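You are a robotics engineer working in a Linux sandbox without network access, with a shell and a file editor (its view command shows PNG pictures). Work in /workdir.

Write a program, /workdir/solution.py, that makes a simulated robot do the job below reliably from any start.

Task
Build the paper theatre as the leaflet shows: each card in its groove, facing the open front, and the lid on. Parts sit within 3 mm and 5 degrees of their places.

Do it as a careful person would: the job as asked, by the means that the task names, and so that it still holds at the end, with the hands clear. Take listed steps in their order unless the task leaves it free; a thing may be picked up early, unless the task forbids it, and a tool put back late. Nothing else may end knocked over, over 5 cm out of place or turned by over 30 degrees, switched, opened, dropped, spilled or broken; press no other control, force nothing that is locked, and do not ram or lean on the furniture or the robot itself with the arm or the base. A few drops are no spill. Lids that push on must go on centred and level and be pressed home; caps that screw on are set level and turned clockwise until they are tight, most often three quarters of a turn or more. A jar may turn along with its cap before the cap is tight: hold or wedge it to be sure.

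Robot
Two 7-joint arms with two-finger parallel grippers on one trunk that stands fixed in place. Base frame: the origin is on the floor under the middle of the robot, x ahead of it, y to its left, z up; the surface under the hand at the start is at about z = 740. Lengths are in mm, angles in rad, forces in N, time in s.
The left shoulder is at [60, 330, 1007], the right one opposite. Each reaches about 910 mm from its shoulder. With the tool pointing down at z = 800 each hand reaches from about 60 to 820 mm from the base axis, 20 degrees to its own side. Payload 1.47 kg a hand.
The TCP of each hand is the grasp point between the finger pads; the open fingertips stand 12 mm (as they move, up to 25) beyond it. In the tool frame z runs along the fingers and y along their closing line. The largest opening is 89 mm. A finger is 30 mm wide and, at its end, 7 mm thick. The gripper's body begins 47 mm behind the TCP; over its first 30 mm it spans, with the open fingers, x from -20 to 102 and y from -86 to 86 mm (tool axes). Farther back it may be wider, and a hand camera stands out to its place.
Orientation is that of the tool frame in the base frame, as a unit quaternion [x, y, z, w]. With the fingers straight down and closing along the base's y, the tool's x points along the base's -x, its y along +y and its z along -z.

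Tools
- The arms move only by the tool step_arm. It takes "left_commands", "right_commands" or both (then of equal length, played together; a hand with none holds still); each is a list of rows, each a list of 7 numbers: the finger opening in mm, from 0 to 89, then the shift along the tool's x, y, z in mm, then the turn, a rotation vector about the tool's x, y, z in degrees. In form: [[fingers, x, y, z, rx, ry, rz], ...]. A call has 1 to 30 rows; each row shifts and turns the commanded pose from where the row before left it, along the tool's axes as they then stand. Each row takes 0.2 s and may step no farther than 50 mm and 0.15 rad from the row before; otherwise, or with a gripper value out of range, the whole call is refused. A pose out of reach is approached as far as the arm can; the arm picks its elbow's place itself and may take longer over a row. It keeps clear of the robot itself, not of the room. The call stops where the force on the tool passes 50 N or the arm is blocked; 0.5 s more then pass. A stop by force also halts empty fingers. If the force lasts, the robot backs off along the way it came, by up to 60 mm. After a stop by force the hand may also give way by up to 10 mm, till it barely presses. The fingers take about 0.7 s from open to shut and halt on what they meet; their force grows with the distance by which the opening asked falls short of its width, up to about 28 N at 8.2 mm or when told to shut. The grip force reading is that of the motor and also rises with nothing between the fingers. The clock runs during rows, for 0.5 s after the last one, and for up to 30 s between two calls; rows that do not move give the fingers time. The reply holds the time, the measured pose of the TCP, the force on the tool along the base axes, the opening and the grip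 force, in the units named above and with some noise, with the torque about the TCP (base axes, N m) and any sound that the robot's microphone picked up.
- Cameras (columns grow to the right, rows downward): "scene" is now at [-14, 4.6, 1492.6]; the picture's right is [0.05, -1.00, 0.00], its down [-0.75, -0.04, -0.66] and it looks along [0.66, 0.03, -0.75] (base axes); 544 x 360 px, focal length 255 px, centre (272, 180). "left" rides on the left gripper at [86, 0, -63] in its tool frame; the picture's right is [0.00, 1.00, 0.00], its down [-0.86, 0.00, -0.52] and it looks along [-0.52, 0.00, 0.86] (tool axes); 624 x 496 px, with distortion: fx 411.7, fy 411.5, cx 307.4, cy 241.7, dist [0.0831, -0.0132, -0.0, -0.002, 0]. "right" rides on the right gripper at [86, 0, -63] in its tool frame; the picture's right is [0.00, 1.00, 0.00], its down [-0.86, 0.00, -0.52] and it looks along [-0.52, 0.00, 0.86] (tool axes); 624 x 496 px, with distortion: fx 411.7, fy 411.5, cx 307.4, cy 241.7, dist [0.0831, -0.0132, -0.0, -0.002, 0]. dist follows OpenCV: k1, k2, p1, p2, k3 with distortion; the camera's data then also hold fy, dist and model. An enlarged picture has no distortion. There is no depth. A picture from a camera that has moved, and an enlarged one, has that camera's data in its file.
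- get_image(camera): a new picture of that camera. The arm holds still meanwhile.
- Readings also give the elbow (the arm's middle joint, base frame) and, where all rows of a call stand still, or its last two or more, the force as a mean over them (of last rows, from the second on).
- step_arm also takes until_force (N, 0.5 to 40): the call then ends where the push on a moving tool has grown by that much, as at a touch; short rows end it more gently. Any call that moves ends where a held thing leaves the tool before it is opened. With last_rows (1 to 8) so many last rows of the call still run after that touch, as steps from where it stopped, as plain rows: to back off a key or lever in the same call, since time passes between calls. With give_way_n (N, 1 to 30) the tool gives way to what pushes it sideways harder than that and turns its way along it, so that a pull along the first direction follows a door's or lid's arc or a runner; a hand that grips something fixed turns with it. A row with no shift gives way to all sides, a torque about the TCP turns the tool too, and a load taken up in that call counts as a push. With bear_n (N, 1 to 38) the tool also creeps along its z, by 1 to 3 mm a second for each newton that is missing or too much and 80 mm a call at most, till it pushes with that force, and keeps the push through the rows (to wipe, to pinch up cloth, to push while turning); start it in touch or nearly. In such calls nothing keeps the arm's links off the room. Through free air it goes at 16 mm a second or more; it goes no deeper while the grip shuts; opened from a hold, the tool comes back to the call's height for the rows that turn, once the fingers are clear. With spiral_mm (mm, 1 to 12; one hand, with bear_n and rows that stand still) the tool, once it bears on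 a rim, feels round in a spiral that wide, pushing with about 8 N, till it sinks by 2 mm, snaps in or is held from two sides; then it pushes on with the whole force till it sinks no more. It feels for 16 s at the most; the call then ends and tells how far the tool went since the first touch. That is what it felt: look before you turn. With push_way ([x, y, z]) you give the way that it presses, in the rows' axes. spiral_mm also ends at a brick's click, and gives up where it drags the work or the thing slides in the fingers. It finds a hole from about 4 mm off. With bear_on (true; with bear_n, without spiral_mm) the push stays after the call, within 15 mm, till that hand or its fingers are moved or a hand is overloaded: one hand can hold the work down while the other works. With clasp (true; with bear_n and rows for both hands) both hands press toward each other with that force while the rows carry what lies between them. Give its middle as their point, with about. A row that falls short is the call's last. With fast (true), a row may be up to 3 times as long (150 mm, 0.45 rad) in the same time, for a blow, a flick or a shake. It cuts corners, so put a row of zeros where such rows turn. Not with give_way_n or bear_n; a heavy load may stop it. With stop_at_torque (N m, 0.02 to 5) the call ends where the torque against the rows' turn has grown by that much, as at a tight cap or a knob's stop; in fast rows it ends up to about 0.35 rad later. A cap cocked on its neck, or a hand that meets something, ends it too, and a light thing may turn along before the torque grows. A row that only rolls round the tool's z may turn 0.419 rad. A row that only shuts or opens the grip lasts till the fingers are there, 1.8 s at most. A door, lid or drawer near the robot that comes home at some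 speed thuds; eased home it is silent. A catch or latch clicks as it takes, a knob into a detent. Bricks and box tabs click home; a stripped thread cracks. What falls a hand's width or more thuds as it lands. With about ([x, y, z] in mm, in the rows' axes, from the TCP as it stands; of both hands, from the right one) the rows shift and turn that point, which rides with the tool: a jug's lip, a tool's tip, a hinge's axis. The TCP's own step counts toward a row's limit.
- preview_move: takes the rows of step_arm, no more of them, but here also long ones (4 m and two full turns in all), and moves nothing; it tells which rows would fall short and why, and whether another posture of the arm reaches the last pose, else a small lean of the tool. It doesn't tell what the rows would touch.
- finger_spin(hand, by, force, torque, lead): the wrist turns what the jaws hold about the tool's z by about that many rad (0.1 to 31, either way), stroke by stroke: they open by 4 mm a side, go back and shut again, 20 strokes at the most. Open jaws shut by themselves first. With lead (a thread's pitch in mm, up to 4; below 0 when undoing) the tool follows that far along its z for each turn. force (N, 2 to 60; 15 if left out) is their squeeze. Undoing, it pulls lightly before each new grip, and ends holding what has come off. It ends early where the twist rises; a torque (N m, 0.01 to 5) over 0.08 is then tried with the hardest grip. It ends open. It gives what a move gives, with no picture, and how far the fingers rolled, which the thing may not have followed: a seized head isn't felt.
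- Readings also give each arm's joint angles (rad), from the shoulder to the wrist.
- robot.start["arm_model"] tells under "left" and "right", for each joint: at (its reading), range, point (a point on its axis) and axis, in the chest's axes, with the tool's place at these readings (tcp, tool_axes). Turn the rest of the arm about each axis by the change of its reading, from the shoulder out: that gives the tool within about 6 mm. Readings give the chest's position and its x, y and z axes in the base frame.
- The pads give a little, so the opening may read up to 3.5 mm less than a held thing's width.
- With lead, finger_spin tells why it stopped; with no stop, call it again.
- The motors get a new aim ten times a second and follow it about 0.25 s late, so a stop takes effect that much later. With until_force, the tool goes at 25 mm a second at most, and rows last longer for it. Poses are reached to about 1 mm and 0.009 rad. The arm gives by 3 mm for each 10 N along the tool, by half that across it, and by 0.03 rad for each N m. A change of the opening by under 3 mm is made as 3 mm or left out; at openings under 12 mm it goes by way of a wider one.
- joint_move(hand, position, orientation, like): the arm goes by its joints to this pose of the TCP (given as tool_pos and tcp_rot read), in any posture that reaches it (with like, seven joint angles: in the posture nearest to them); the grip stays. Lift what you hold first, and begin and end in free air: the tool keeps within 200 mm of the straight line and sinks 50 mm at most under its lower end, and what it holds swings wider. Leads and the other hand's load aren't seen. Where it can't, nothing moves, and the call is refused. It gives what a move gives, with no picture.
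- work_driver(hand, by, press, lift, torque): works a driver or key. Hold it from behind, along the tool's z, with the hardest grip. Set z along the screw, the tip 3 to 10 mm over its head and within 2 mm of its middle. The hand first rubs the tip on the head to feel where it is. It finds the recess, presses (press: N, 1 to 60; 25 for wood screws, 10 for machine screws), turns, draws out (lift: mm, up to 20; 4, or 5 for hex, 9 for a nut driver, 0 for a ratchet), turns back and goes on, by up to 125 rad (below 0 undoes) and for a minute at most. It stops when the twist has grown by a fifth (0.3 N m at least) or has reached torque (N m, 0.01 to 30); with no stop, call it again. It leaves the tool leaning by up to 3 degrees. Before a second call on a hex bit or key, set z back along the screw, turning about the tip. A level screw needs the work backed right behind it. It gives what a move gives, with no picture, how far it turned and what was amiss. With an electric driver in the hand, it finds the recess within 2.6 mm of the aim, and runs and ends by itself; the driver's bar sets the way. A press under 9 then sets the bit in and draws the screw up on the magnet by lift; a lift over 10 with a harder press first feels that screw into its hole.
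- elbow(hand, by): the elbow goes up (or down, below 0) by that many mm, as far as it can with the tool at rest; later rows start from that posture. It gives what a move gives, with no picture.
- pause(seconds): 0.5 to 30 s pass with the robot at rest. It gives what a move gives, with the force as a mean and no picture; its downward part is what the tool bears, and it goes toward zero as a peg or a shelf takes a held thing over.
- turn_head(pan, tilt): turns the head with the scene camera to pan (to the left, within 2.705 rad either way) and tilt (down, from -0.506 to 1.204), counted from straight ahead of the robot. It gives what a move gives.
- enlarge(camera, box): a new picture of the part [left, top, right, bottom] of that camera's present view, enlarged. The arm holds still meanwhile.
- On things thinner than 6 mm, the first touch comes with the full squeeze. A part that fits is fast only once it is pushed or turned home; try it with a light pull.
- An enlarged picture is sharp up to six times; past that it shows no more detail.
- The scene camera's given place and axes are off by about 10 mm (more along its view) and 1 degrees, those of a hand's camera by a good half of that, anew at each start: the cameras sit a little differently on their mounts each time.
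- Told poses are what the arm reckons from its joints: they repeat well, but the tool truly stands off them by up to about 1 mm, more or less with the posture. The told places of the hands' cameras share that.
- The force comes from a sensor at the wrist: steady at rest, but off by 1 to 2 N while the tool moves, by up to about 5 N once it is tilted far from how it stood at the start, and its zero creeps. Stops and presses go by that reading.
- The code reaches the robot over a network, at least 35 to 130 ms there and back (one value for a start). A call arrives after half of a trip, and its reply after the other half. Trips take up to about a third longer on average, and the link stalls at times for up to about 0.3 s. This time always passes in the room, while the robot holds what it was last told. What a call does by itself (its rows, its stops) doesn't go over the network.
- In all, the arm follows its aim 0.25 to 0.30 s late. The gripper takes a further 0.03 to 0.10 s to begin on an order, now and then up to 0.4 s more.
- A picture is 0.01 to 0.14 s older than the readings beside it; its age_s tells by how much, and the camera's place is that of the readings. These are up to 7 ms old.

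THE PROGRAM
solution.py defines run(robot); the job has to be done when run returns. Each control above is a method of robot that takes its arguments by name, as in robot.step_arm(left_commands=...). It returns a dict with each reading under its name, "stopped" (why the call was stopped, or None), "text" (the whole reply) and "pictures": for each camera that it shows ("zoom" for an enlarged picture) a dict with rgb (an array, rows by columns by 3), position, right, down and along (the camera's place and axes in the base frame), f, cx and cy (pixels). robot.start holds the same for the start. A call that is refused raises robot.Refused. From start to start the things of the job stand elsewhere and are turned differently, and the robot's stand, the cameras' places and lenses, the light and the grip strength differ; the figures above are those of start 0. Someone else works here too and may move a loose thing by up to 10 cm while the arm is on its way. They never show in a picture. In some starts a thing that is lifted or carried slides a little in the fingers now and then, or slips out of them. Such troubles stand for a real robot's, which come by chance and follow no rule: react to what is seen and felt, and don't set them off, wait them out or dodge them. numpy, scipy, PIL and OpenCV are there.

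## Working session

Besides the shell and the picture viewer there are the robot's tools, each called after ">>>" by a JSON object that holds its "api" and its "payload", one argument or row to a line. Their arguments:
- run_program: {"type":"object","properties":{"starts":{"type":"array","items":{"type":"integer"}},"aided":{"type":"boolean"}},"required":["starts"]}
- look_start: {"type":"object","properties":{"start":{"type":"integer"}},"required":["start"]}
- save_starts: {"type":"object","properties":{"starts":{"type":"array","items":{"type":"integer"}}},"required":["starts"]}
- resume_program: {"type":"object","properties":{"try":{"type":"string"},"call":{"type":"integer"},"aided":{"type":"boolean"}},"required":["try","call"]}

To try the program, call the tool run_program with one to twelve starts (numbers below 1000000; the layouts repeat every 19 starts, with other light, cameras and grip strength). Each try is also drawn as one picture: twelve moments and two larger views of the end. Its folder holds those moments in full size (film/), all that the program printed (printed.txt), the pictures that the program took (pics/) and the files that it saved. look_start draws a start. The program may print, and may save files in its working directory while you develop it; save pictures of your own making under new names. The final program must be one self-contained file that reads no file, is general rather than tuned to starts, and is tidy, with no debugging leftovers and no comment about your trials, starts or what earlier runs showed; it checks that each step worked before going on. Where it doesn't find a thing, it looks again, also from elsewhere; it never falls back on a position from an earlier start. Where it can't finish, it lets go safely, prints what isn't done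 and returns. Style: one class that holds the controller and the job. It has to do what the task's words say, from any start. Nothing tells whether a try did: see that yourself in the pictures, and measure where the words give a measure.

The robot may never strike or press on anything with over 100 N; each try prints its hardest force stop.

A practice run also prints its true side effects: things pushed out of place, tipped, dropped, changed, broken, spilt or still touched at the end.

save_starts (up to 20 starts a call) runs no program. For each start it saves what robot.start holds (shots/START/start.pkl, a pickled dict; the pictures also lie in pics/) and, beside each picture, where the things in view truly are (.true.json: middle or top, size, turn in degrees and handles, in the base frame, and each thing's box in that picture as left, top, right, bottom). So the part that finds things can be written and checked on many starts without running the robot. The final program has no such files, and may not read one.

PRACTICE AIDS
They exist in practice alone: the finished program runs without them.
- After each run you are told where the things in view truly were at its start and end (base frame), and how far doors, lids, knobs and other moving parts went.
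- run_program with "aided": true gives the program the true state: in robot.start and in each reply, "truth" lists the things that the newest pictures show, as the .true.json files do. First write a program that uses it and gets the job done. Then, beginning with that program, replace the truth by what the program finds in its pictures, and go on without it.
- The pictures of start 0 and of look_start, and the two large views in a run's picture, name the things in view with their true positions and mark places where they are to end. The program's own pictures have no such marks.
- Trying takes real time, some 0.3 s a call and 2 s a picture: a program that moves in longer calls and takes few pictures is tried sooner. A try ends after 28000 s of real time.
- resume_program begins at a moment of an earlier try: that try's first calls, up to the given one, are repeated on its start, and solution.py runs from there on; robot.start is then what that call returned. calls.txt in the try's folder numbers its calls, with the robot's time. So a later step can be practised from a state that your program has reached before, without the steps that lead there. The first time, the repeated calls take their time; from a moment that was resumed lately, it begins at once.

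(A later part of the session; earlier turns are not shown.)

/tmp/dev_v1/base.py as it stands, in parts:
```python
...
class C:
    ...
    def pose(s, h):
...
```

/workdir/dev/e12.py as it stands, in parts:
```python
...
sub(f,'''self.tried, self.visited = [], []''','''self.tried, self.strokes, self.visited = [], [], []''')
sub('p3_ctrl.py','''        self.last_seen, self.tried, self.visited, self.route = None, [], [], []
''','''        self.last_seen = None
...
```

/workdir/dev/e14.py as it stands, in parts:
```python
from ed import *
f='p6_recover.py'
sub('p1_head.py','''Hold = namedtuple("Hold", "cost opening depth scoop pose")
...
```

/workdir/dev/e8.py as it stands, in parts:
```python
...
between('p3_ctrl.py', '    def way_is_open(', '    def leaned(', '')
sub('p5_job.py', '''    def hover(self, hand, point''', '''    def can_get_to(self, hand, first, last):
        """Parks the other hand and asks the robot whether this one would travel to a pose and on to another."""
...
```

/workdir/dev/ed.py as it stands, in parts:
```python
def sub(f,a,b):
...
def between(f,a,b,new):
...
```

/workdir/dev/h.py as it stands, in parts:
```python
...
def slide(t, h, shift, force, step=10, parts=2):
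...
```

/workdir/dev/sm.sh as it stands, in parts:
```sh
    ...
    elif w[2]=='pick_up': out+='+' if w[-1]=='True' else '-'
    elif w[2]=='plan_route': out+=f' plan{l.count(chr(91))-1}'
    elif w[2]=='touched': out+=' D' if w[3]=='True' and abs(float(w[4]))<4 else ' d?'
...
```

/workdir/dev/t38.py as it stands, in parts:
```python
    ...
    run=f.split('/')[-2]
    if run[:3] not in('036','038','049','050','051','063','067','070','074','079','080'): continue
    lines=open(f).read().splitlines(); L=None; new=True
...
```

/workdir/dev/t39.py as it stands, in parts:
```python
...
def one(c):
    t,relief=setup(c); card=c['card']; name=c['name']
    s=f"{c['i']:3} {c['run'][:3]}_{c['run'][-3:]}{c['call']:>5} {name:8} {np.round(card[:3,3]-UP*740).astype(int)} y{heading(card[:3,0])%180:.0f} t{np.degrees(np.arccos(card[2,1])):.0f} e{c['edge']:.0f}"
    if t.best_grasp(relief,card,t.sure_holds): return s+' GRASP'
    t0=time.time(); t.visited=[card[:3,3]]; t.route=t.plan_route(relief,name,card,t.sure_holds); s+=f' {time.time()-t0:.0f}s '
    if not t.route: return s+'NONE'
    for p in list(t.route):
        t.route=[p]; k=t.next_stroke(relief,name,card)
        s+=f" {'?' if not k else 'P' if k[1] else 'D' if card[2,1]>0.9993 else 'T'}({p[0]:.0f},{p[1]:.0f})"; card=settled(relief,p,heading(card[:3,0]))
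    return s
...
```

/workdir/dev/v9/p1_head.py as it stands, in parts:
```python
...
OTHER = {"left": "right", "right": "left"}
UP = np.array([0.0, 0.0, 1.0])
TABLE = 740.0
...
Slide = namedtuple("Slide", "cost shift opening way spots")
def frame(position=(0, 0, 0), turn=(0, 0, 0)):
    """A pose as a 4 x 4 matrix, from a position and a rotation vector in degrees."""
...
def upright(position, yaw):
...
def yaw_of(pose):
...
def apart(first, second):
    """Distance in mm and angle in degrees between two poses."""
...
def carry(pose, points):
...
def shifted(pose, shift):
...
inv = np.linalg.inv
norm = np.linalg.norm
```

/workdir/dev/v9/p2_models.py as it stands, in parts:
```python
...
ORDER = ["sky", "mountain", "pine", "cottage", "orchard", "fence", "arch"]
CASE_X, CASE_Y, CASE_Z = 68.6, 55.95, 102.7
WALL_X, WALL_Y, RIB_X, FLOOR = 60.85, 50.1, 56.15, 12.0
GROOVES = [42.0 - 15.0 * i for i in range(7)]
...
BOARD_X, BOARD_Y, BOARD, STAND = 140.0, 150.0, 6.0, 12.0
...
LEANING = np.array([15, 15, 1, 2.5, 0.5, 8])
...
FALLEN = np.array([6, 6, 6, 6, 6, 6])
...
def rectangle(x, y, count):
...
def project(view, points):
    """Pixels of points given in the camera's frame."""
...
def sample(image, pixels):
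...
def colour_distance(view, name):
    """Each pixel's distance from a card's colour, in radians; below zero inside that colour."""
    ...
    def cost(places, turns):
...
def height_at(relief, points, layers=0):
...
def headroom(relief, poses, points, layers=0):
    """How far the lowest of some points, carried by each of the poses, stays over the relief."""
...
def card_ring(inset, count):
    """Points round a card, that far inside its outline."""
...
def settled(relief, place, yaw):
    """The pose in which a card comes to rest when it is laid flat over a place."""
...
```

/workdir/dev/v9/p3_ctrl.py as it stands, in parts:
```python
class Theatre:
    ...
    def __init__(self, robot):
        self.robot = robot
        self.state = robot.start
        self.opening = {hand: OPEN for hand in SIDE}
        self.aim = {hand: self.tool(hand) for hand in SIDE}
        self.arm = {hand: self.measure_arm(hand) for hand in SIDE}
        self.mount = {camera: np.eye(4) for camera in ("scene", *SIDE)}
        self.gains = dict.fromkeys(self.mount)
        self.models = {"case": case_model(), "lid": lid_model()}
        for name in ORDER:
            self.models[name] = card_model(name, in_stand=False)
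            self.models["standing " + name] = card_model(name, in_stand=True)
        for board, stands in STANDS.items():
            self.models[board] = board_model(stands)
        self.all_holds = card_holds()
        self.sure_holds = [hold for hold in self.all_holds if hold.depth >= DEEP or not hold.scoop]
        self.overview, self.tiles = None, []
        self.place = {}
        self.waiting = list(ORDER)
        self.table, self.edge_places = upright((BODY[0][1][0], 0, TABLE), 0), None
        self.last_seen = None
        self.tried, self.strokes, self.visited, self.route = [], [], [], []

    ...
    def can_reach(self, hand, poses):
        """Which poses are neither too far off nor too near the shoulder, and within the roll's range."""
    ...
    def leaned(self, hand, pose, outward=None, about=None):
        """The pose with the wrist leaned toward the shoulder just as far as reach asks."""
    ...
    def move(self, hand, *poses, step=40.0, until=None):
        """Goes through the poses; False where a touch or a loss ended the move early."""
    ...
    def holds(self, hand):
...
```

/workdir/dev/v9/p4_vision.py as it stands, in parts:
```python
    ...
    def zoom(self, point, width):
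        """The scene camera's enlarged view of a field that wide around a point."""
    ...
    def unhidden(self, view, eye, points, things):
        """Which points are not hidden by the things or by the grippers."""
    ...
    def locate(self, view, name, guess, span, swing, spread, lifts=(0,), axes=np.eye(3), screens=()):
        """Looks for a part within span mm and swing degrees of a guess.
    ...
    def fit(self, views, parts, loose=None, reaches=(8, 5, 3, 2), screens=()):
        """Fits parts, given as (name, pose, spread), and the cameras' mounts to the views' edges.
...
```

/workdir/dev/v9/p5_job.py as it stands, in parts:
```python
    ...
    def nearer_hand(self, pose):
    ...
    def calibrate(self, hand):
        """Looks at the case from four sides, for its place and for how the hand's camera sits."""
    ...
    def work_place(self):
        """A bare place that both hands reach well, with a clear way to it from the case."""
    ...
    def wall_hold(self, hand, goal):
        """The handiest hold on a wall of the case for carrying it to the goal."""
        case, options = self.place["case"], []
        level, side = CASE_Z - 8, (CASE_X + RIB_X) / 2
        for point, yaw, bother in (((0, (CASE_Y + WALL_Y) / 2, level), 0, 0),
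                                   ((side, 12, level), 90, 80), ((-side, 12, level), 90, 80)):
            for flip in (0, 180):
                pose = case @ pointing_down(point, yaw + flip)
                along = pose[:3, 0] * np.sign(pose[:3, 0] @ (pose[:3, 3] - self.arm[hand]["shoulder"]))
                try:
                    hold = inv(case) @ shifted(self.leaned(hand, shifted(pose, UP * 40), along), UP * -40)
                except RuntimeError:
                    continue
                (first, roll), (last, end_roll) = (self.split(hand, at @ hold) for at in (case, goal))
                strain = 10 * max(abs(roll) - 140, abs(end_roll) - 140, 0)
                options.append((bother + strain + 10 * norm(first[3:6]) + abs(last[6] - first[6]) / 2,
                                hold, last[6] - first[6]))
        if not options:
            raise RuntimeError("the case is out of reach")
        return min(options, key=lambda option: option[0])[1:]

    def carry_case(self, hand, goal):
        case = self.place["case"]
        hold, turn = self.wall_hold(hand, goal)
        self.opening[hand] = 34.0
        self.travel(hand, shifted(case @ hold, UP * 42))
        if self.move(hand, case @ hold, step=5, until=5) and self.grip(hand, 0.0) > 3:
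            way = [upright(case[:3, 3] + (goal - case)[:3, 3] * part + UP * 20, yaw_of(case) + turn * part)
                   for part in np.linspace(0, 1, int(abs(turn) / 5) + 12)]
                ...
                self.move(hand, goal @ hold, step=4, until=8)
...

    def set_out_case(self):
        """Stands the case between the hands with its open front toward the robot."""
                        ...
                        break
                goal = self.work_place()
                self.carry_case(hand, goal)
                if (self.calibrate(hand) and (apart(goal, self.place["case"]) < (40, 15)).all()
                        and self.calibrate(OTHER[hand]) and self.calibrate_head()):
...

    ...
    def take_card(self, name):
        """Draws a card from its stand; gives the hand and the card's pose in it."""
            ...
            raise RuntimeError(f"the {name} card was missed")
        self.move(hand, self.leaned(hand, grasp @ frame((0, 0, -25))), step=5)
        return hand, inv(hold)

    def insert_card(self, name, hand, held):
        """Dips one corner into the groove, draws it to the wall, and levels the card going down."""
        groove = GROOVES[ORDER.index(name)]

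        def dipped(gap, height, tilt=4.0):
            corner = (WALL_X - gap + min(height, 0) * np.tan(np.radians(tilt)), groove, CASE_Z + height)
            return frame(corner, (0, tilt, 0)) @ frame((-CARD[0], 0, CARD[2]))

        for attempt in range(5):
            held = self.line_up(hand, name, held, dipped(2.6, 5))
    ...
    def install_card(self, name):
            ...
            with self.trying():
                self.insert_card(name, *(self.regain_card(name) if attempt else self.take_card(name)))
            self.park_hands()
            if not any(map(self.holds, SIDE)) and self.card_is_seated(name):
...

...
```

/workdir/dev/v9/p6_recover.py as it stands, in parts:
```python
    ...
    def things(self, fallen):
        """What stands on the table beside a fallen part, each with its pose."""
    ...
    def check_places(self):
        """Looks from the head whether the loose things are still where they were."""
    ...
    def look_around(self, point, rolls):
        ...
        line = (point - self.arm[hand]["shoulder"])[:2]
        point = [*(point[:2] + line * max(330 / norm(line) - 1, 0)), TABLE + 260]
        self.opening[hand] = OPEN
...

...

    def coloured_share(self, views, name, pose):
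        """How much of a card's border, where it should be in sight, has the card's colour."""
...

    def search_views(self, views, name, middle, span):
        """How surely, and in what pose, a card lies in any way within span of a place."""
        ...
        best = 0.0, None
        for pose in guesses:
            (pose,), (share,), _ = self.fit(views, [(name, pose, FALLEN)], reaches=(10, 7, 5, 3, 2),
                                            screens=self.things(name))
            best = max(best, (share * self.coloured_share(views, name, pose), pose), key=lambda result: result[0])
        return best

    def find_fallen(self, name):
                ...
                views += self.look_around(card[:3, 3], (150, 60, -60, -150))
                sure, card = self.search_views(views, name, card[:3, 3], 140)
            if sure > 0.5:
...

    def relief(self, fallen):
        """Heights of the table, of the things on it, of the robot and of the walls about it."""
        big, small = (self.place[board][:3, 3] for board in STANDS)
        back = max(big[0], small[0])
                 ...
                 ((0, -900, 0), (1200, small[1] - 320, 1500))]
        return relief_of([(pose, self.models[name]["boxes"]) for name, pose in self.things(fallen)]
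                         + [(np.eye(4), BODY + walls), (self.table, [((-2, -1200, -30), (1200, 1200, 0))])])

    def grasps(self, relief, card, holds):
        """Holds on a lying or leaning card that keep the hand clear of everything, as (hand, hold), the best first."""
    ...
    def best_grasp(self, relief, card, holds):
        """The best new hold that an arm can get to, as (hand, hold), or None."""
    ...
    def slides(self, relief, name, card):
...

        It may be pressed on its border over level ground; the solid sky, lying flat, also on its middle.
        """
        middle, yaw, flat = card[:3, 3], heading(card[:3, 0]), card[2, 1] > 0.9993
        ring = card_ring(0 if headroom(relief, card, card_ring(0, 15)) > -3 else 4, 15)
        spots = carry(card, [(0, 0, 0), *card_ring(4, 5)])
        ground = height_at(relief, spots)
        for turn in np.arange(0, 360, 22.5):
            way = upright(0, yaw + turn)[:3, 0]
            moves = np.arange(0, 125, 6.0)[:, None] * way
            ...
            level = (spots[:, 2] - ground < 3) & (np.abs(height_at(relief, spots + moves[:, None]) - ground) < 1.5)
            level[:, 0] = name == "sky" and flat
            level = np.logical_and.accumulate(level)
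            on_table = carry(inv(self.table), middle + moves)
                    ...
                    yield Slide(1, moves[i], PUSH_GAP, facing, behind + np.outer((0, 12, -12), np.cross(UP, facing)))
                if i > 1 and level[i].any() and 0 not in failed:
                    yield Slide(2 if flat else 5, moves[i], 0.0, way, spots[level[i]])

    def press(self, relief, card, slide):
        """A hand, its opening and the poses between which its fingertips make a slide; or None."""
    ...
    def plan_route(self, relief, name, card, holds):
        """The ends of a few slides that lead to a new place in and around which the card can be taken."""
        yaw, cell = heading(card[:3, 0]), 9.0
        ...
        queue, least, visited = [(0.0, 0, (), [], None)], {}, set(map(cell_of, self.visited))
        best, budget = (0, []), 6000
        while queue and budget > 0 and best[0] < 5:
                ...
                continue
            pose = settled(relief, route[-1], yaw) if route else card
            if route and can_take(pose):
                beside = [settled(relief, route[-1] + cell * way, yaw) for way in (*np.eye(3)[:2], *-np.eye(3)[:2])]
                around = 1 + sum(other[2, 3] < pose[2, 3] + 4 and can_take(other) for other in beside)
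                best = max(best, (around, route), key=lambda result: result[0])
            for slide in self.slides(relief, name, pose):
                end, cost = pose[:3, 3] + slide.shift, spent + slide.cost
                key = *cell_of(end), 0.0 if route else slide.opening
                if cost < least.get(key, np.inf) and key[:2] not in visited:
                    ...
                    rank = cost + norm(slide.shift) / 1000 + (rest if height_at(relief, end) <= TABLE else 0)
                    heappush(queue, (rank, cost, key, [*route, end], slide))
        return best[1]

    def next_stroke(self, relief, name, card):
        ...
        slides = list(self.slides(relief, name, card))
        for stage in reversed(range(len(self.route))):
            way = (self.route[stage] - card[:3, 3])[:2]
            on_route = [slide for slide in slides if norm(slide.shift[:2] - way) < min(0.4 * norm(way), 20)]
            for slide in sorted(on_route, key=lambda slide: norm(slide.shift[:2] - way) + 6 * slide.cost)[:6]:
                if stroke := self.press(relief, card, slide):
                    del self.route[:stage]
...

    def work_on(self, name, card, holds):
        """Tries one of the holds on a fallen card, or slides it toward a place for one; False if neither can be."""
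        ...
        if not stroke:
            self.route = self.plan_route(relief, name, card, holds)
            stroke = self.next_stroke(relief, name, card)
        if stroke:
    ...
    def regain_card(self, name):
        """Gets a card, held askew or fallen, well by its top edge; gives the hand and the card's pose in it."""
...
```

```bash
cd /workdir/dev; python3 - <<'E'
from ed import *
# hold on the case when cards are in
sub('p5_job.py','''        """The handiest hold on a wall of the case for carrying it to the goal."""
        case, options = self.place["case"], []
        level, side = CASE_Z - 8, (CASE_X + RIB_X) / 2
        for point, yaw, bother in (((0, (CASE_Y + WALL_Y) / 2, level), 0, 0),
                                   ((side, 12, level), 90, 80), ((-side, 12, level), 90, 80)):
''','''        """The handiest hold on a wall of the case, clear of its cards, for carrying it to the goal."""
        case, options = self.place["case"], []
        filled = [groove for groove, name in zip(GROOVES, ORDER) if name not in self.waiting]
        level, side, along = CASE_Z - 8, (CASE_X + RIB_X) / 2, min([35, *filled]) - 23
        walls = [((s * side, along, level), 90, 80) for s in (1, -1)]
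        for point, yaw, bother in walls if filled else [((0, (CASE_Y + WALL_Y) / 2, level), 0, 0), *walls]:
''')
sub('p5_job.py','''                along = pose[:3, 0] * np.sign(pose[:3, 0] @ (pose[:3, 3] - self.arm[hand]["shoulder"]))
                try:
                    hold = inv(case) @ shifted(self.leaned(hand, shifted(pose, UP * 40), along), UP * -40)
''','''                outward = pose[:3, 0] * np.sign(pose[:3, 0] @ (pose[:3, 3] - self.arm[hand]["shoulder"]))
                try:
                    hold = inv(case) @ shifted(self.leaned(hand, shifted(pose, UP * 40), outward), UP * -40)
''')
sub('p5_job.py','part + UP * 20, yaw_of(case)','part + UP * 26, yaw_of(case)')
sub('p5_job.py','''    def set_out_case(self):''','''    def move_case(self, goal):
        """Carries the case to a place with a hand that is free."""
        for _ in range(4):
            self.check_places()
            if (apart(goal, self.place["case"]) < (30, 10)).all():
                return
            hand = self.nearer_hand((goal + self.place["case"]) / 2)
            self.carry_case(OTHER[hand] if self.holds(hand) else hand, goal)
        raise RuntimeError("the case could not be moved")

    def case_is_aside(self):
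        return apart(self.work, self.place["case"])[0] > 150

    def set_out_case(self):''')
sub('p5_job.py','''                goal = self.work_place()
                self.carry_case(hand, goal)
                if (self.calibrate(hand) and (apart(goal, self.place["case"]) < (40, 15)).all()''','''                self.work = self.work_place()
                self.carry_case(hand, self.work)
                if (self.calibrate(hand) and (apart(self.work, self.place["case"]) < (40, 15)).all()''')
sub('p3_ctrl.py','''        self.place = {}
''','''        self.place, self.work = {}, None
''')
# card still in its stand
sub('p5_job.py','''        self.move(hand, self.leaned(hand, grasp @ frame((0, 0, -25))), step=5)
        return hand, inv(hold)
''','''        self.move(hand, self.leaned(hand, grasp @ frame((0, 0, -25))), step=5)
        if not self.holds(hand):
            raise RuntimeError(f"the {name} card slipped out of the fingers")
        return hand, inv(hold)

    def card_is_in_stand(self, name):
        self.check_places()
        stand = dict(self.things(None))[name]
        sure, card = self.locate(self.zoom(stand[:3, 3], 400), "standing " + name, stand, 16, 10, LEANING)
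        self.note("in stand", sure, apart(stand, card))
        return sure > 0.65 and (apart(stand, card) < (20, 12)).all()
''')
sub('p5_job.py','''                self.insert_card(name, *(self.regain_card(name) if attempt else self.take_card(name)))
''','''                in_stand = attempt == 0 or (attempt < 3 and self.card_is_in_stand(name))
                hand, held = self.take_card(name) if in_stand else self.regain_card(name)
                if self.case_is_aside():
                    self.move_case(self.work)
                self.insert_card(name, hand, held)
''')
f='p6_recover.py'
sub(f,'''line * max(330 / norm(line) - 1, 0)), TABLE + 260]''','''line * (np.clip(norm(line), 330, 760) / norm(line) - 1)), TABLE + 260]''')
between(f,'    def coloured_share','    def search_views','''    def coloured_share(self, views, name, pose, inset, tolerance):
        """How much of a ring round a card, where it should be in sight, has the card's colour."""
        points, hits = carry(pose, card_ring(inset, 10)), []
        for view in views:
            eye = self.eye(view)
            shown = points[self.unhidden(view, eye, points, self.things(name))]
            if len(shown):
                hits += list(sample(colour_distance(view, name), project(view, carry(inv(eye), shown))) < tolerance)
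        return sum(hits) / max(len(hits), 50)

''')
sub(f,'def search_views(self, views, name, middle, span):','def search_views(self, views, name, middle, span, *hints):')
sub(f,'''        for pose in guesses:
            (pose,), (share,), _ = self.fit(views, [(name, pose, FALLEN)], reaches=(10, 7, 5, 3, 2),
                                            screens=self.things(name))
            best = max(best, (share * self.coloured_share(views, name, pose), pose), key=lambda result: result[0])
''','''        for pose in (*guesses, *hints):
            (pose,), (share,), _ = self.fit(views, [(name, pose, FALLEN)], reaches=(10, 7, 5, 3, 2),
                                            screens=self.things(name))
            border, beside = (self.coloured_share(views, name, pose, *ring) for ring in ((4, 0.005), (-7, 0)))
            best = max(best, (share * (border - beside), pose), key=lambda result: result[0])
''')
sub(f,'self.search_views(views, name, card[:3, 3], 140)','self.search_views(views, name, card[:3, 3], 140, card)')
sub(f,'''        It may be pressed on its border over level ground; the solid sky, lying flat, also on its middle.
''','''        It may be pressed on its border over level ground; the solid sky, lying flat, also on its middle.
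        A card that leans on the lid or a stand is not pressed there, as it would wedge.
''')
sub(f,'''            level[:, 0] = name == "sky" and flat
''','''            level &= flat | (ground < TABLE + BOARD + 1)
            level[:, 0] = name == "sky" and flat
''')
sub(f,'''        """The ends of a few slides that lead to a new place in and around which the card can be taken."""''','''        """The cost and the ends of a few slides to a new place in and around which the card can be taken."""''')
sub(f,'best, budget = (0, []), 6000','best, budget = (0, np.inf, []), 6000')
sub(f,'best = max(best, (around, route), key','best = max(best, (around, spent, route), key')
sub(f,'        return best[1]\n','        return best[1:]\n')
sub(f,'''    def work_on(self, name, card, holds):''','''    def make_room(self, relief, card):
        """Carries the case from its work place to a bare one away from a card; False where there is none."""
        spots = [upright((x, y, TABLE), -90) for x, y in product((360, 345), (240, -200))]
        spots = [spot for spot in spots if norm((spot - card)[:3, 3]) > 180
                 and headroom(relief, spot, rectangle(CASE_X + 6, CASE_Y + 6, 8)) > -1]
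        if self.case_is_aside() or not spots:
            return False
        self.move_case(max(spots, key=lambda spot: abs((spot - card)[1, 3])))
        self.last_seen, self.route = card[:3, 3], []
        return True

    def work_on(self, name, card, holds):''')
sub(f,'''            self.route = self.plan_route(relief, name, card, holds)
''','''            cost, self.route = self.plan_route(relief, name, card, holds)
            if cost > 4 and self.make_room(relief, card):
                return True
''')
E
sed -i "s/'079','080')/'079','080','085')/" t38.py; python3 t38.py
python3 - <<'E'
s=open('/workdir/dev/t39.py').read()
s=s.replace("""t.route=t.plan_route(relief,name,card,t.sure_holds); s+=f' {time.time()-t0:.0f}s '
""","""cost,t.route=t.plan_route(relief,name,card,t.sure_holds); s+=f' {time.time()-t0:.0f}s c{cost} '
    t.work=t.place['case']; t.move_case=lambda g: t.place.update(case=g)
    if cost>4 and t.make_room(relief,card):
        relief=t.relief(name); s+=f"MOVE{t.place['case'][:2,3]}"
        if t.best_grasp(relief,card,t.sure_holds): return s+' grasp'
        cost,t.route=t.plan_route(relief,name,card,t.sure_holds); s+=f' c{cost} '
""")
open('/workdir/dev/t39.py','w').write(s)
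E
nproc; time OMP_NUM_THREADS=1 python3 t39.py
```

```text
198
2
Still running in the background as job /tmp/bash_jobs.1000/1f2caa072bef (pid 18284).
```

```bash
cd /tmp/bash_jobs.1000/1f2caa072bef; cat stdout stderr | cut -c1-190
```

```text
198
2
111 direct of 198
  1 036_140 #159 cottage  [ 538 -224   17] y85 t10 e200 1s c1  P(504,-235)
  7 036_144 #183 mountain [496 225   7] y94 t0 e200 12s c5 MOVE[ 360. -200.] c3  P(490,236) D(454,233)
  8 038_161  #70 sky      [ 746 -221   10] y112 t12 e200 5s cinf MOVE[360. 240.] cinf NONE
 22 049_166 #129 mountain [589 175   6] y90 t0 e200 15s c1  P(572,137)
 24 049_167  #72 sky      [ 689 -339   19] y102 t0 e200 28s c2  D(728,-311)
 28 050_168 #185 orchard  [326 249   1] y138 t0 e200 3s c3  P(275,358) D(314,465) P(225,546)
 29 050_169 #154 orchard  [410 285   1] y91 t1 e200 6s c4  P(363,396) P(262,435) D(260,555) P(218,555)
 30 050_169 #339 fence    [572   9  10] y26 t8 e200 1s c6 MOVE[360. 240.] grasp
 32 050_170 #149 pine     [424 156   4] y13 t3 e200 13s c3  P(436,154) ?(500,199) P(470,204)
 36 050_172 #224 arch     [316  71   1] y105 t1 e200 16s c5  P(285,187) P(255,303) D(271,422) P(245,521) P(220,554)
 37 050_173  #69 sky      [ 703 -176   19] y99 t0 e200 2s c2  D(756,-189)
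 42 050_175 #215 arch     [317 110   1] y73 t1 e200 16s c5 MOVE[ 360. -200.] c5  P(305,223) P(294,343) P(282,456) P(272,558) P(218,552)
 43 051_181  #72 sky      [ 684 -317   19] y87 t0 e200 3s c2  D(739,-343)
 45 067_339  #73 sky      [ 767 -263   10] y88 t12 e200 1s c1  P(733,-276)
 49 070_343 #204 fence    [ 544 -124   16] y90 t9 e199 3s c5 MOVE[360. 240.] grasp
 50 070_343 #389 arch     [351  26   7] y88 t9 e199 26s c10 MOVE[360. 240.] grasp
 51 070_344  #89 mountain [514 269   4] y97 t4 e249 7s c4  P(455,374) P(398,473) P(300,500) P(268,558)
 52 070_344 #228 mountain [607 254   1] y28 t0 e249 11s c7 MOVE[ 360. -200.] c5  P(517,205) P(424,281) P(368,387) P(279,460) P(271,549)
 57 070_346 #193 orchard  [437 377   4] y89 t5 e198 6s c4  P(415,387) P(373,493) P(263,541) P(219,560)
 59 070_347 #289 orchard  [432 163   0] y90 t0 e301 12s c5 MOVE[ 360. -200.] c2  P(333,121) P(319,88)
 60 070_348  #74 sky      [ 583 -174   15] y90 t11 e200 2s c5 MOVE[360. 240.] c5  T(584,-126)
 61 070_348 #182 mountain [546 209   5] y19 t4 e200 15s c2  P(426,217) P(458,245)
 62 070_348 #768 fence    [544 -81  15] y77 t12 e200 0s c5 MOVE[360. 240.] grasp
 64 070_349 #195 orchard  [432 218   1] y89 t0 e249 11s c4  P(395,313) P(354,419) P(314,520) P(270,539)
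 65 070_349 #371 arch     [688 266   8] y89 t0 e249 14s c6 MOVE[ 360. -200.] c5  P(685,170) P(571,173) P(460,129) P(346,132) P(267,102)
 71 070_352 #215 orchard  [447 266   0] y92 t0 e253 2s c3  P(416,181) P(308,177) P(271,75)
 72 070_353  #73 sky      [553  26   0] y91 t0 e198 9s cinf MOVE[ 360. -200.] c6  P(442,71) P(395,181) P(350,286) P(303,396) P(255,506) P(218,594)
 74 070_354 #225 arch     [655 398   7] y83 t0 e198 22s c4  P(643,309) P(524,324) P(432,298) P(464,356)
 76 074_343 #204 fence    [ 539 -121   16] y92 t9 e199 3s c5 MOVE[360. 240.] grasp
 78 074_344  #91 mountain [513 273   4] y97 t4 e249 7s c4  P(454,378) P(395,483) P(291,512) P(268,554)
 79 074_345 #137 cottage  [ 411 -105   14] y165 t12 e200 1s c3  P(418,-95) P(363,-167) P(411,-203)
 83 074_346 #176 orchard  [438 372   5] y89 t6 e198 6s c4  P(416,428) P(373,540) P(264,589) P(216,590)
 87 074_347 #252 orchard  [429 172   0] y90 t0 e301 15s c2  P(351,172) P(319,94)
 89 074_348  #74 sky      [ 580 -170   16] y90 t12 e200 2s c5 MOVE[360. 240.] c5  T(580,-128)
 91 074_349 #175 orchard  [427 199   1] y90 t0 e249 14s c2  P(316,154) P(272,49)
 92 074_349 #381 arch     [689 272   7] y88 t0 e249 14s c6 MOVE[ 360. -200.] c5  P(686,170) P(566,174) P(454,131) P(353,92) P(269,95)
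 95 074_350 #201 pine     [574 394   7] y93 t0 e200 3s c6 MOVE[ 360. -200.] c6  D(571,448) D(519,556) P(399,550) P(286,590) P(218,614)
 98 074_351 #276 arch     [313 110   1] y71 t1 e200 16s c5  P(306,230) P(298,349) D(335,457) P(245,537) P(218,560)
100 074_352 #215 orchard  [446 276   0] y90 t0 e253 4s c3  P(400,388) P(355,499) P(272,533)
101 074_353  #81 sky      [516  36  44] y90 t78 e198 0s cinf MOVE[ 360. -200.] grasp
103 074_354 #202 fence    [393 -33   5] y64 t3 e198 7s c6  T(392,-45) P(400,-29)
104 074_354 #556 arch     [656 383   7] y84 t0 e198 13s c6 MOVE[ 360. -200.] c6  P(609,299) P(490,312) P(377,324) P(343,439) P(254,488) D(220,604)
106 079_343 #218 fence    [ 536 -113   15] y97 t10 e199 5s c5 MOVE[360. 240.] grasp
107 079_344  #92 mountain [501 276   4] y98 t4 e249 7s c4  P(444,375) P(387,474) P(300,497) P(267,554)
108 079_344 #741 mountain [374 238   0] y154 t0 e249 7s c4  P(283,283) D(290,403) D(297,523) P(270,554)
113 079_346 #186 orchard  [437 374   5] y88 t6 e198 8s c4  P(415,384) P(372,496) P(252,500) P(216,595)
116 079_347 #509 orchard  [436 167   0] y90 t1 e301 18s c2  P(323,167) P(323,101)
117 079_348  #72 sky      [ 582 -164   16] y90 t12 e200 2s c5 MOVE[360. 240.] c5  T(582,-128)
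119 079_349 #205 orchard  [429 212   1] y90 t0 e249 13s c4  P(389,312) P(344,423) P(301,529) P(271,601)
120 079_349 #875 arch     [687 266   7] y88 t0 e249 15s c6 MOVE[ 360. -200.] c5  P(685,170) P(571,174) P(458,131) P(344,135) P(271,107)
128 079_352 #178 orchard  [449 273   0] y92 t0 e253 10s c4  P(400,382) P(353,486) P(274,515) P(273,539)
129 079_353  #73 sky      [561  50   0] y90 t0 e198 8s cinf MOVE[ 360. -200.] c6  P(450,96) P(361,133) P(315,243) P(271,349) D(271,469) P(227,574)
130 079_354 #191 fence    [554  92   1] y47 t0 e198 8s c7 MOVE[ 360. -200.] c5  P(442,133) P(391,242) P(340,351) P(290,459) P(241,563)
131 079_354 #822 arch     [655 386   7] y87 t0 e198 11s c6 MOVE[ 360. -200.] c6  P(609,289) P(489,294) P(381,345) P(340,458) P(308,549) P(218,553)
132 080_344  #89 mountain [511 269   4] y95 t4 e249 10s c4  P(396,304) P(340,410) P(329,530) P(271,547)
135 080_344 #387 arch     [554 199   1] y95 t0 e249 15s c6 MOVE[ 360. -200.] c3  P(454,146) P(353,93) P(268,48)
137 080_346 #177 orchard  [441 372   5] y89 t4 e198 7s c4  P(414,438) P(369,550) P(265,595) P(217,596)
138 080_346 #329 arch     [662 320   7] y86 t0 e198 8s c7 MOVE[ 345. -200.] c7  P(654,206) P(534,214) P(415,222) P(378,330) P(342,438) P(305,546) P(219,589)
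141 080_347 #219 orchard  [435 162   0] y90 t0 e301 12s c5 MOVE[ 360. -200.] c1  P(325,115)
143 080_348  #72 sky      [ 583 -174   16] y90 t11 e200 2s c6 MOVE[360. 240.] c6  T(572,-146) P(579,-129)
146 080_349 #204 orchard  [434 222   1] y89 t0 e249 9s c4  P(389,334) P(345,445) P(300,556) P(270,557)
147 080_349 #378 arch     [685 265   7] y88 t0 e249 15s c6 MOVE[ 360. -200.] c5  P(682,175) P(570,132) P(450,136) P(338,94) P(272,96)
149 080_352 #189 orchard  [447 267   1] y92 t0 e253 9s c4  P(398,376) P(286,419) P(282,527) P(272,549)
151 080_354 #225 arch     [659 382   7] y87 t0 e198 11s c6 MOVE[ 360. -200.] c6  P(615,290) P(495,297) P(387,349) P(349,456) P(252,503) P(218,599)
152 080_355 #128 cottage  [ 595 -287   17] y80 t9 e200 3s c2  P(565,-332) P(515,-300)
153 080_355 #260 orchard  [453 246   1] y90 t0 e200 3s c4  P(407,357) P(296,403) P(296,523) P(219,555)
156 080_356 #197 orchard  [493 244   0] y90 t0 e200 16s c5 MOVE[ 360. -200.] c5  P(449,350) P(344,393) P(238,437) D(238,557) P(220,557)
157 080_356 #322 fence    [ 616 -176   13] y101 t11 e200 1s c1  P(639,-180)
159 080_357 #205 orchard  [502 231   7] y16 t5 e200 5s c4  P(434,315) P(362,404) P(290,492) P(219,581)
162 080_358 #179 pine     [479 193   4] y90 t3 e200 15s c2  P(418,219) P(474,242)
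166 080_359 #243 orchard  [438 344   5] y104 t5 e200 7s c4  P(397,350) P(367,466) P(310,543) P(220,556)
167 085_348  #74 sky      [ 585 -172   16] y90 t11 e200 2s cinf MOVE[360. 240.] cinf NONE
168 085_348 #173 mountain [552 203   4] y14 t4 e200 17s c2  P(494,189) P(452,248)
169 085_348 #465 fence    [544 -76  14] y77 t11 e200 0s c5 MOVE[360. 240.] grasp
171 085_356 #197 orchard  [493 249   0] y90 t0 e200 14s c4  P(448,361) P(337,407) P(338,527) P(227,574)
172 085_356 #390 fence    [ 596 -155   12] y81 t9 e200 1s c1  P(655,-165)
174 085_357 #203 orchard  [383 204   1] y9 t0 e200 9s c4  P(319,306) P(256,408) D(278,502) P(218,599)
177 085_360 #157 cottage  [ 538 -252   16] y70 t9 e200 3s c2  P(506,-288) P(462,-247)
179 085_361  #96 sky      [552 -46   4] y76 t3 e200 28s c8 MOVE[360. 240.] c4  P(621,-64) P(657,-59) P(756,-84) P(763,-132)
180 085_362  #73 sky      [557  12   1] y90 t0 e200 9s cinf MOVE[360. 240.] c8  P(446,59) P(336,105) P(246,105) P(246,225) D(247,339) D(247,459) D(248,549) P(220,561)
184 085_364 #177 orchard  [434 331   4] y92 t4 e200 8s c4  P(417,337) P(367,446) P(265,483) P(220,581)
185 085_364 #449 arch     [678 290   7] y93 t0 e200 30s c10 MOVE[ 345. -200.] c4  P(640,183) P(526,177) P(505,221) P(493,220)
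186 085_365  #92 mountain [478 189   4] y90 t3 e200 19s c5 MOVE[ 360. -200.] c1  P(478,249)
187 085_365 #333 orchard  [430 323   4] y90 t4 e200 9s c4  P(413,330) P(367,441) P(267,482) P(220,593)
191 085_366 #242 fence    [551 -53   4] y87 t3 e200 11s c6 MOVE[360. 240.] c4  P(563,-54) P(574,-50) P(586,-51) P(560,-105)
192 085_367  #72 sky      [ 657 -289   19] y90 t1 e200 3s c2  D(712,-311)
195 085_368 #110 pine     [653 445  13] y88 t8 e200 1s c1  P(683,444)

real	11m47.226s
user	22m21.155s
sys	0m3.232s
```

```bash
cd /workdir/dev; python3 - <<'E'
from ed import *
f='p6_recover.py'
between(f,'    def make_room','    def work_on','''    def make_room(self, name, card, holds, cost):
        """Carries the case aside if a card can then be taken, or brought to a hold at a clearly lower cost."""
        spots = [upright((x, y, TABLE), -90) for y, x in product((-200, 240), (360, 345))]
        taken = self.relief(name)
        bare = {spot[1, 3]: spot for spot in reversed(spots) if norm((spot - card)[:3, 3]) > 180
                and headroom(taken, spot, rectangle(CASE_X + 6, CASE_Y + 6, 8)) > -1}
        for _, spot in sorted(bare.items()):
            relief = self.relief(name, case=spot)
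            if len(self.grasps(relief, card, holds)) > 1 or self.plan_route(relief, name, card, holds)[0] < cost - 1:
                self.move_case(spot)
                self.last_seen, self.route = card[:3, 3], []
                return True
        return False

''')
sub(f,'''            if cost > 4 and self.make_room(relief, card):''','''            if cost > 4 and not self.case_is_aside() and self.make_room(name, card, holds, cost):''')
sub(f,'''    def relief(self, fallen):
        """Heights of the table, of the things on it, of the robot and of the walls about it."""
''','''    def relief(self, fallen, **moved):
        """Heights of the table, of the things on it, of the robot and of the walls about it."""
        things = dict(self.things(fallen), **moved)
''')
sub(f,'for name, pose in self.things(fallen)]\n','for name, pose in things.items()]\n')
sub(f,'''        A card that leans on the lid or a stand is not pressed there, as it would wedge.
''','''        Pressing where it leans on the lid or a stand may wedge it, and so costs most.
''')
sub(f,'''            level &= flat | (ground < TABLE + BOARD + 1)
''','')
sub(f,'''        ground = height_at(relief, spots)
        for turn''','''        ground = height_at(relief, spots)
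        costs = np.where(flat, 2, np.where(ground < TABLE + BOARD + 1, 5, 12))
        for turn''')
sub(f,'''                    yield Slide(2 if flat else 5, moves[i], 0.0, way, spots[level[i]])
''','''                    cost = costs[level[i]].min()
                    yield Slide(cost, moves[i], 0.0, way, spots[level[i] & (costs == cost)])
''')
s=open('t39.py').read()
s=s.replace("t.make_room(relief,card)","t.make_room(name,card,t.sure_holds,cost)")
open('t39.py','w').write(s)
E
sed -n '/def make_room/,/def work_on/p' p6_recover.py
time OMP_NUM_THREADS=1 python3 t39.py 8 30 49 60 72 95 101 143 167 179 180 186 191 7 | cut -c1-190
```

```text
    def make_room(self, name, card, holds, cost):
        """Carries the case aside if a card can then be taken, or brought to a hold at a clearly lower cost."""
        spots = [upright((x, y, TABLE), -90) for y, x in product((-200, 240), (360, 345))]
        taken = self.relief(name)
        bare = {spot[1, 3]: spot for spot in reversed(spots) if norm((spot - card)[:3, 3]) > 180
                and headroom(taken, spot, rectangle(CASE_X + 6, CASE_Y + 6, 8)) > -1}
        for _, spot in sorted(bare.items()):
            relief = self.relief(name, case=spot)
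            if len(self.grasps(relief, card, holds)) > 1 or self.plan_route(relief, name, card, holds)[0] < cost - 1:
                self.move_case(spot)
                self.last_seen, self.route = card[:3, 3], []
                return True
        return False

    def work_on(self, name, card, holds):
0 direct of 14
  8 038_161  #70 sky      [ 746 -221   10] y112 t12 e200 5s cinf NONE
 30 050_169 #339 fence    [572   9  10] y26 t8 e200 1s c6 MOVE[ 360. -200.] grasp
 49 070_343 #204 fence    [ 544 -124   16] y90 t9 e199 3s c5 MOVE[360. 240.] grasp
 60 070_348  #74 sky      [ 583 -174   15] y90 t11 e200 2s c5  T(584,-126)
 72 070_353  #73 sky      [553  26   0] y91 t0 e198 8s cinf MOVE[ 360. -200.] c6  P(442,71) P(395,181) P(350,286) P(303,396) P(255,506) P(218,594)
 95 074_350 #201 pine     [574 394   7] y93 t0 e200 2s c6  D(571,448) D(519,556) P(399,550) P(286,590) P(218,614)
101 074_353  #81 sky      [516  36  44] y90 t78 e198 0s cinf MOVE[ 360. -200.] grasp
143 080_348  #72 sky      [ 583 -174   16] y90 t11 e200 2s c6  T(572,-146) P(579,-129)
167 085_348  #74 sky      [ 585 -172   16] y90 t11 e200 2s cinf NONE
179 085_361  #96 sky      [552 -46   4] y76 t3 e200 27s c8 MOVE[360. 240.] c4  P(621,-64) P(657,-59) P(756,-84) P(763,-132)
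180 085_362  #73 sky      [557  12   1] y90 t0 e200 9s cinf MOVE[360. 240.] c8  P(446,59) P(336,105) P(246,105) P(246,225) D(247,339) D(247,459) D(248,549) P(220,561)
186 085_365  #92 mountain [478 189   4] y90 t3 e200 18s c5 MOVE[ 360. -200.] c1  P(478,249)
191 085_366 #242 fence    [551 -53   4] y87 t3 e200 11s c6 MOVE[ 360. -200.] c4  P(563,-54) P(574,-50) P(586,-51) P(560,-105)
  7 036_144 #183 mountain [496 225   7] y94 t0 e200 12s c5 MOVE[ 360. -200.] c3  P(490,236) D(454,233)
real	4m25.127s
user	8m3.285s
sys	0m1.289s
```

```bash
cd /workdir/dev; python3 - <<'E'
from ed import *
f='p6_recover.py'
between(f,'    def make_room','    def work_on','''    def places_aside(self, name, card):
        """Yields a bare place for the case on either side, away from a fallen card."""
        relief, outline = self.relief(name), rectangle(CASE_X + 6, CASE_Y + 6, 8)
        for y in (-200, 240):
            spots = [upright((x, y, TABLE), -90) for x in (360, 340, 320)]
            yield from [spot for spot in spots
                        if norm((spot - card)[:3, 3]) > 180 and headroom(relief, spot, outline) > -1][:1]

    def make_room(self, name, card, holds, cost):
        """Carries the case aside if a card can then be taken, or brought to a hold at a clearly lower cost."""
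        for spot in self.places_aside(name, card):
            relief = self.relief(name, case=spot)
            if len(self.grasps(relief, card, holds)) > 1 or self.plan_route(relief, name, card, holds)[0] < cost - 1:
                self.move_case(spot)
                self.last_seen, self.route = card[:3, 3], []
                return True
        return False

''')
sub(f,'''                if i > 1 and level[i].any() and 0 not in failed:
                    cost = costs[level[i]].min()
                    yield Slide(cost, moves[i], 0.0, way, spots[level[i] & (costs == cost)])
''','''                if i > 1 and 0 not in failed:
                    for cost in np.unique(costs[level[i]]):
                        yield Slide(cost, moves[i], 0.0, way, spots[level[i] & (costs == cost)])
''')
sub(f,'0.0 if route else slide.opening','0 if route else slide.cost')
sub('p5_job.py','''                strain = 10 * max(abs(roll) - 140, abs(end_roll) - 140, 0)
''','''                strain = 10 * max(abs(roll) - 140, abs(end_roll) - 140, 0)
                strain += sum(300 for at in (case, goal) if not self.can_reach(hand, at @ hold))
''')
E
time OMP_NUM_THREADS=1 python3 t39.py 167 179 180 143 | cut -c1-190; cat debug.py | head -70
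```

```text
0 direct of 4
167 085_348  #74 sky      [ 585 -172   16] y90 t11 e200 3s c12  ?(585,-130)
179 085_361  #96 sky      [552 -46   4] y76 t3 e200 32s c8 MOVE[360. 240.] c4  P(621,-64) P(657,-59) P(756,-84) P(763,-132)
180 085_362  #73 sky      [557  12   1] y90 t0 e200 13s cinf MOVE[ 340. -200.] c6  P(446,59) P(401,170) P(358,275) P(312,386) P(269,492) P(224,603)
143 080_348  #72 sky      [ 583 -174   16] y90 t11 e200 2s c6  T(572,-146) P(579,-129)


import pickle, traceback, time
_log = open('log.txt', 'w'); _views = []
def _fmt(a):
    if isinstance(a, np.ndarray) and a.shape == (4, 4): return '<' + ' '.join(f'{v:.2f}' for v in np.r_[a[:3, 3], turn_of(a)]) + '>'
    if isinstance(a, (float, np.floating)): return f'{a:.2f}'
    if isinstance(a, (list, tuple, np.ndarray)): return '[' + ' '.join(_fmt(v) for v in a) + ']'
    if isinstance(a, dict): return f"view{a['id']}:{a['camera']}" if 'told' in a else '{' + ' '.join(f'{k}:{_fmt(v)}' for k, v in a.items()) + '}'
    return str(a)
def _note(self, *a):
    _log.write(f"{self.state['t']:.1f} #{self.robot.count} " + ' '.join(_fmt(v) for v in a) + '\n'); _log.flush()
Theatre.note = _note
_view = Theatre.view
def _v(self, camera, picture):
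    v = _view(self, camera, picture); v['id'] = len(_views)
    _views.append(dict(hand=camera, pic={**picture, 'rgb': cv2.imencode('.png', picture['rgb'])[1]}, mount=dict(self.mount), place=dict(self.place),
                       st={k: x for k, x in self.state.items() if k not in ('pictures', 'truth', 'arm_model', 'text')}))
    return v
Theatre.view = _v
def _wrap(name, args):
    f = getattr(Theatre, name)
    def g(self, *a, **k):
        try: r = f(self, *a, **k)
        except RuntimeError as e:
            if not getattr(e, 'seen', 0): self.note('RAISED', name, e); e.seen = 1
            raise
        self.note(name, *a[:args], '->', r); return r
    setattr(Theatre, name, g)
for _n, _k in dict(locate=2, grip=2, search_views=0, find_fallen=1, read_faces=0, hand_over=0, measure_table=0, plan_route=0, next_stroke=0, card_is_seated=1, **globals().get('TRACE', {})).items():
    if hasattr(Theatre, _n): _wrap(_n, _k)
class _Robot:
    def __init__(self, robot): self._r = robot; self.count = 0; self.start = robot.start; self.Refused = robot.Refused
    def __getattr__(self, name):
        f = getattr(self._r, name)
        def g(**k):
            r = f(**k); self.count += 1
            if r.get('stopped'): _log.write(f"   STOP #{self.count} {name}: {r['stopped'][:75]} F {r.get('left_wrist_force')} {r.get('right_wrist_force')} T {r.get('left_torque')} {r.get('right_torque')} gap {r.get('left_finger_gap')} {r.get('right_finger_gap')}\n")
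            for key in r:
                if 'sound' in key and r[key]: _log.write(f"   SOUND #{self.count} {r[key]}\n")
            return r
        return g
_run = run
def run(robot):
    t0 = time.time()
    try: _run(_Robot(robot))
    except Exception:
        _log.write(traceback.format_exc()); print(traceback.format_exc().splitlines()[-1])
    _log.write(f'real {time.time()-t0:.0f}\n'); _log.flush()
    pickle.dump(_views, open('views.pkl', 'wb'))
real	2m46.049s
user	4m22.432s
sys	0m2.477s
```

```bash
cd /workdir/dev; python3 - <<'E'
from ed import *
f='p6_recover.py'
sub(f,'''"""The cost and the ends of a few slides to a new place in and around which the card can be taken."""''','''"""The cost and the stages, as (end, cost), of a way to a new place in and around which a card can be taken."""''')
sub(f,'''            pose = settled(relief, route[-1], yaw) if route else card
''','''            place = route[-1][0] if route else None
            pose = settled(relief, place, yaw) if route else card
''')
sub(f,'settled(relief, route[-1] + cell * way, yaw)','settled(relief, place + cell * way, yaw)')
sub(f,'[*route, end], slide))','[*route, (end, slide.cost)], slide))')
sub(f,'''        for stage in reversed(range(len(self.route))):
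            way = (self.route[stage] - card[:3, 3])[:2]
            on_route = [slide for slide in slides if norm(slide.shift[:2] - way) < min(0.4 * norm(way), 20)]
            for slide in sorted(on_route, key=lambda slide: norm(slide.shift[:2] - way) + 6 * slide.cost)[:6]:
''','''        for stage, (end, cost) in reversed(list(enumerate(self.route))):
            way = (end - card[:3, 3])[:2]
            on_route = [slide for slide in slides if slide.cost <= max(cost, 2)
                        and norm(slide.shift[:2] - way) < min(0.4 * norm(way), 20)]
            for slide in sorted(on_route, key=lambda slide: norm(slide.shift[:2] - way) + 6 * slide.cost):
''')
s=open('t39.py').read()
s=s.replace("for p in list(t.route):\n        t.route=[p];","for p,cc in list(t.route):\n        t.route=[(p,cc)];")
open('t39.py','w').write(s)
s=open('debug.py').read()
s=s.replace("card_is_seated=1,","card_is_seated=1, move_case=1,")
open('debug.py','w').write(s)
s=open('sm.sh').read()
s=s.replace("""out+=f' plan{l.count(chr(91))-1}'""","""out+=f' plan{w[4][1:]}'
    elif w[2]=='move_case': out+=' MOVE'
    elif w[2:4]==['in','stand'] and float(w[4])>0.3: out+=' stand?'+w[4]""")
open('sm.sh','w').write(s)
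E
time OMP_NUM_THREADS=1 python3 t39.py 167 143 1 24 | cut -c1-190; cat cap.py; ./mk.sh debug.py dbg2.py inj.py x20.py cap.py; awk 'length>120' p[1-7]_{head,models,ctrl,vision,job,recover,main}.py 2>/dev/null
```

```text
0 direct of 4
167 085_348  #74 sky      [ 585 -172   16] y90 t11 e200 3s c12  T(585,-130)
143 080_348  #72 sky      [ 583 -174   16] y90 t11 e200 3s c6  T(572,-146) P(579,-129)
  1 036_140 #159 cottage  [ 538 -224   17] y85 t10 e200 1s c1  P(504,-235)
 24 049_167  #72 sky      [ 689 -339   19] y102 t0 e200 27s c2  D(728,-311)
CAP = 2400
1865 ../solution.py
real	0m38.090s
user	0m46.832s
sys	0m0.762s
```

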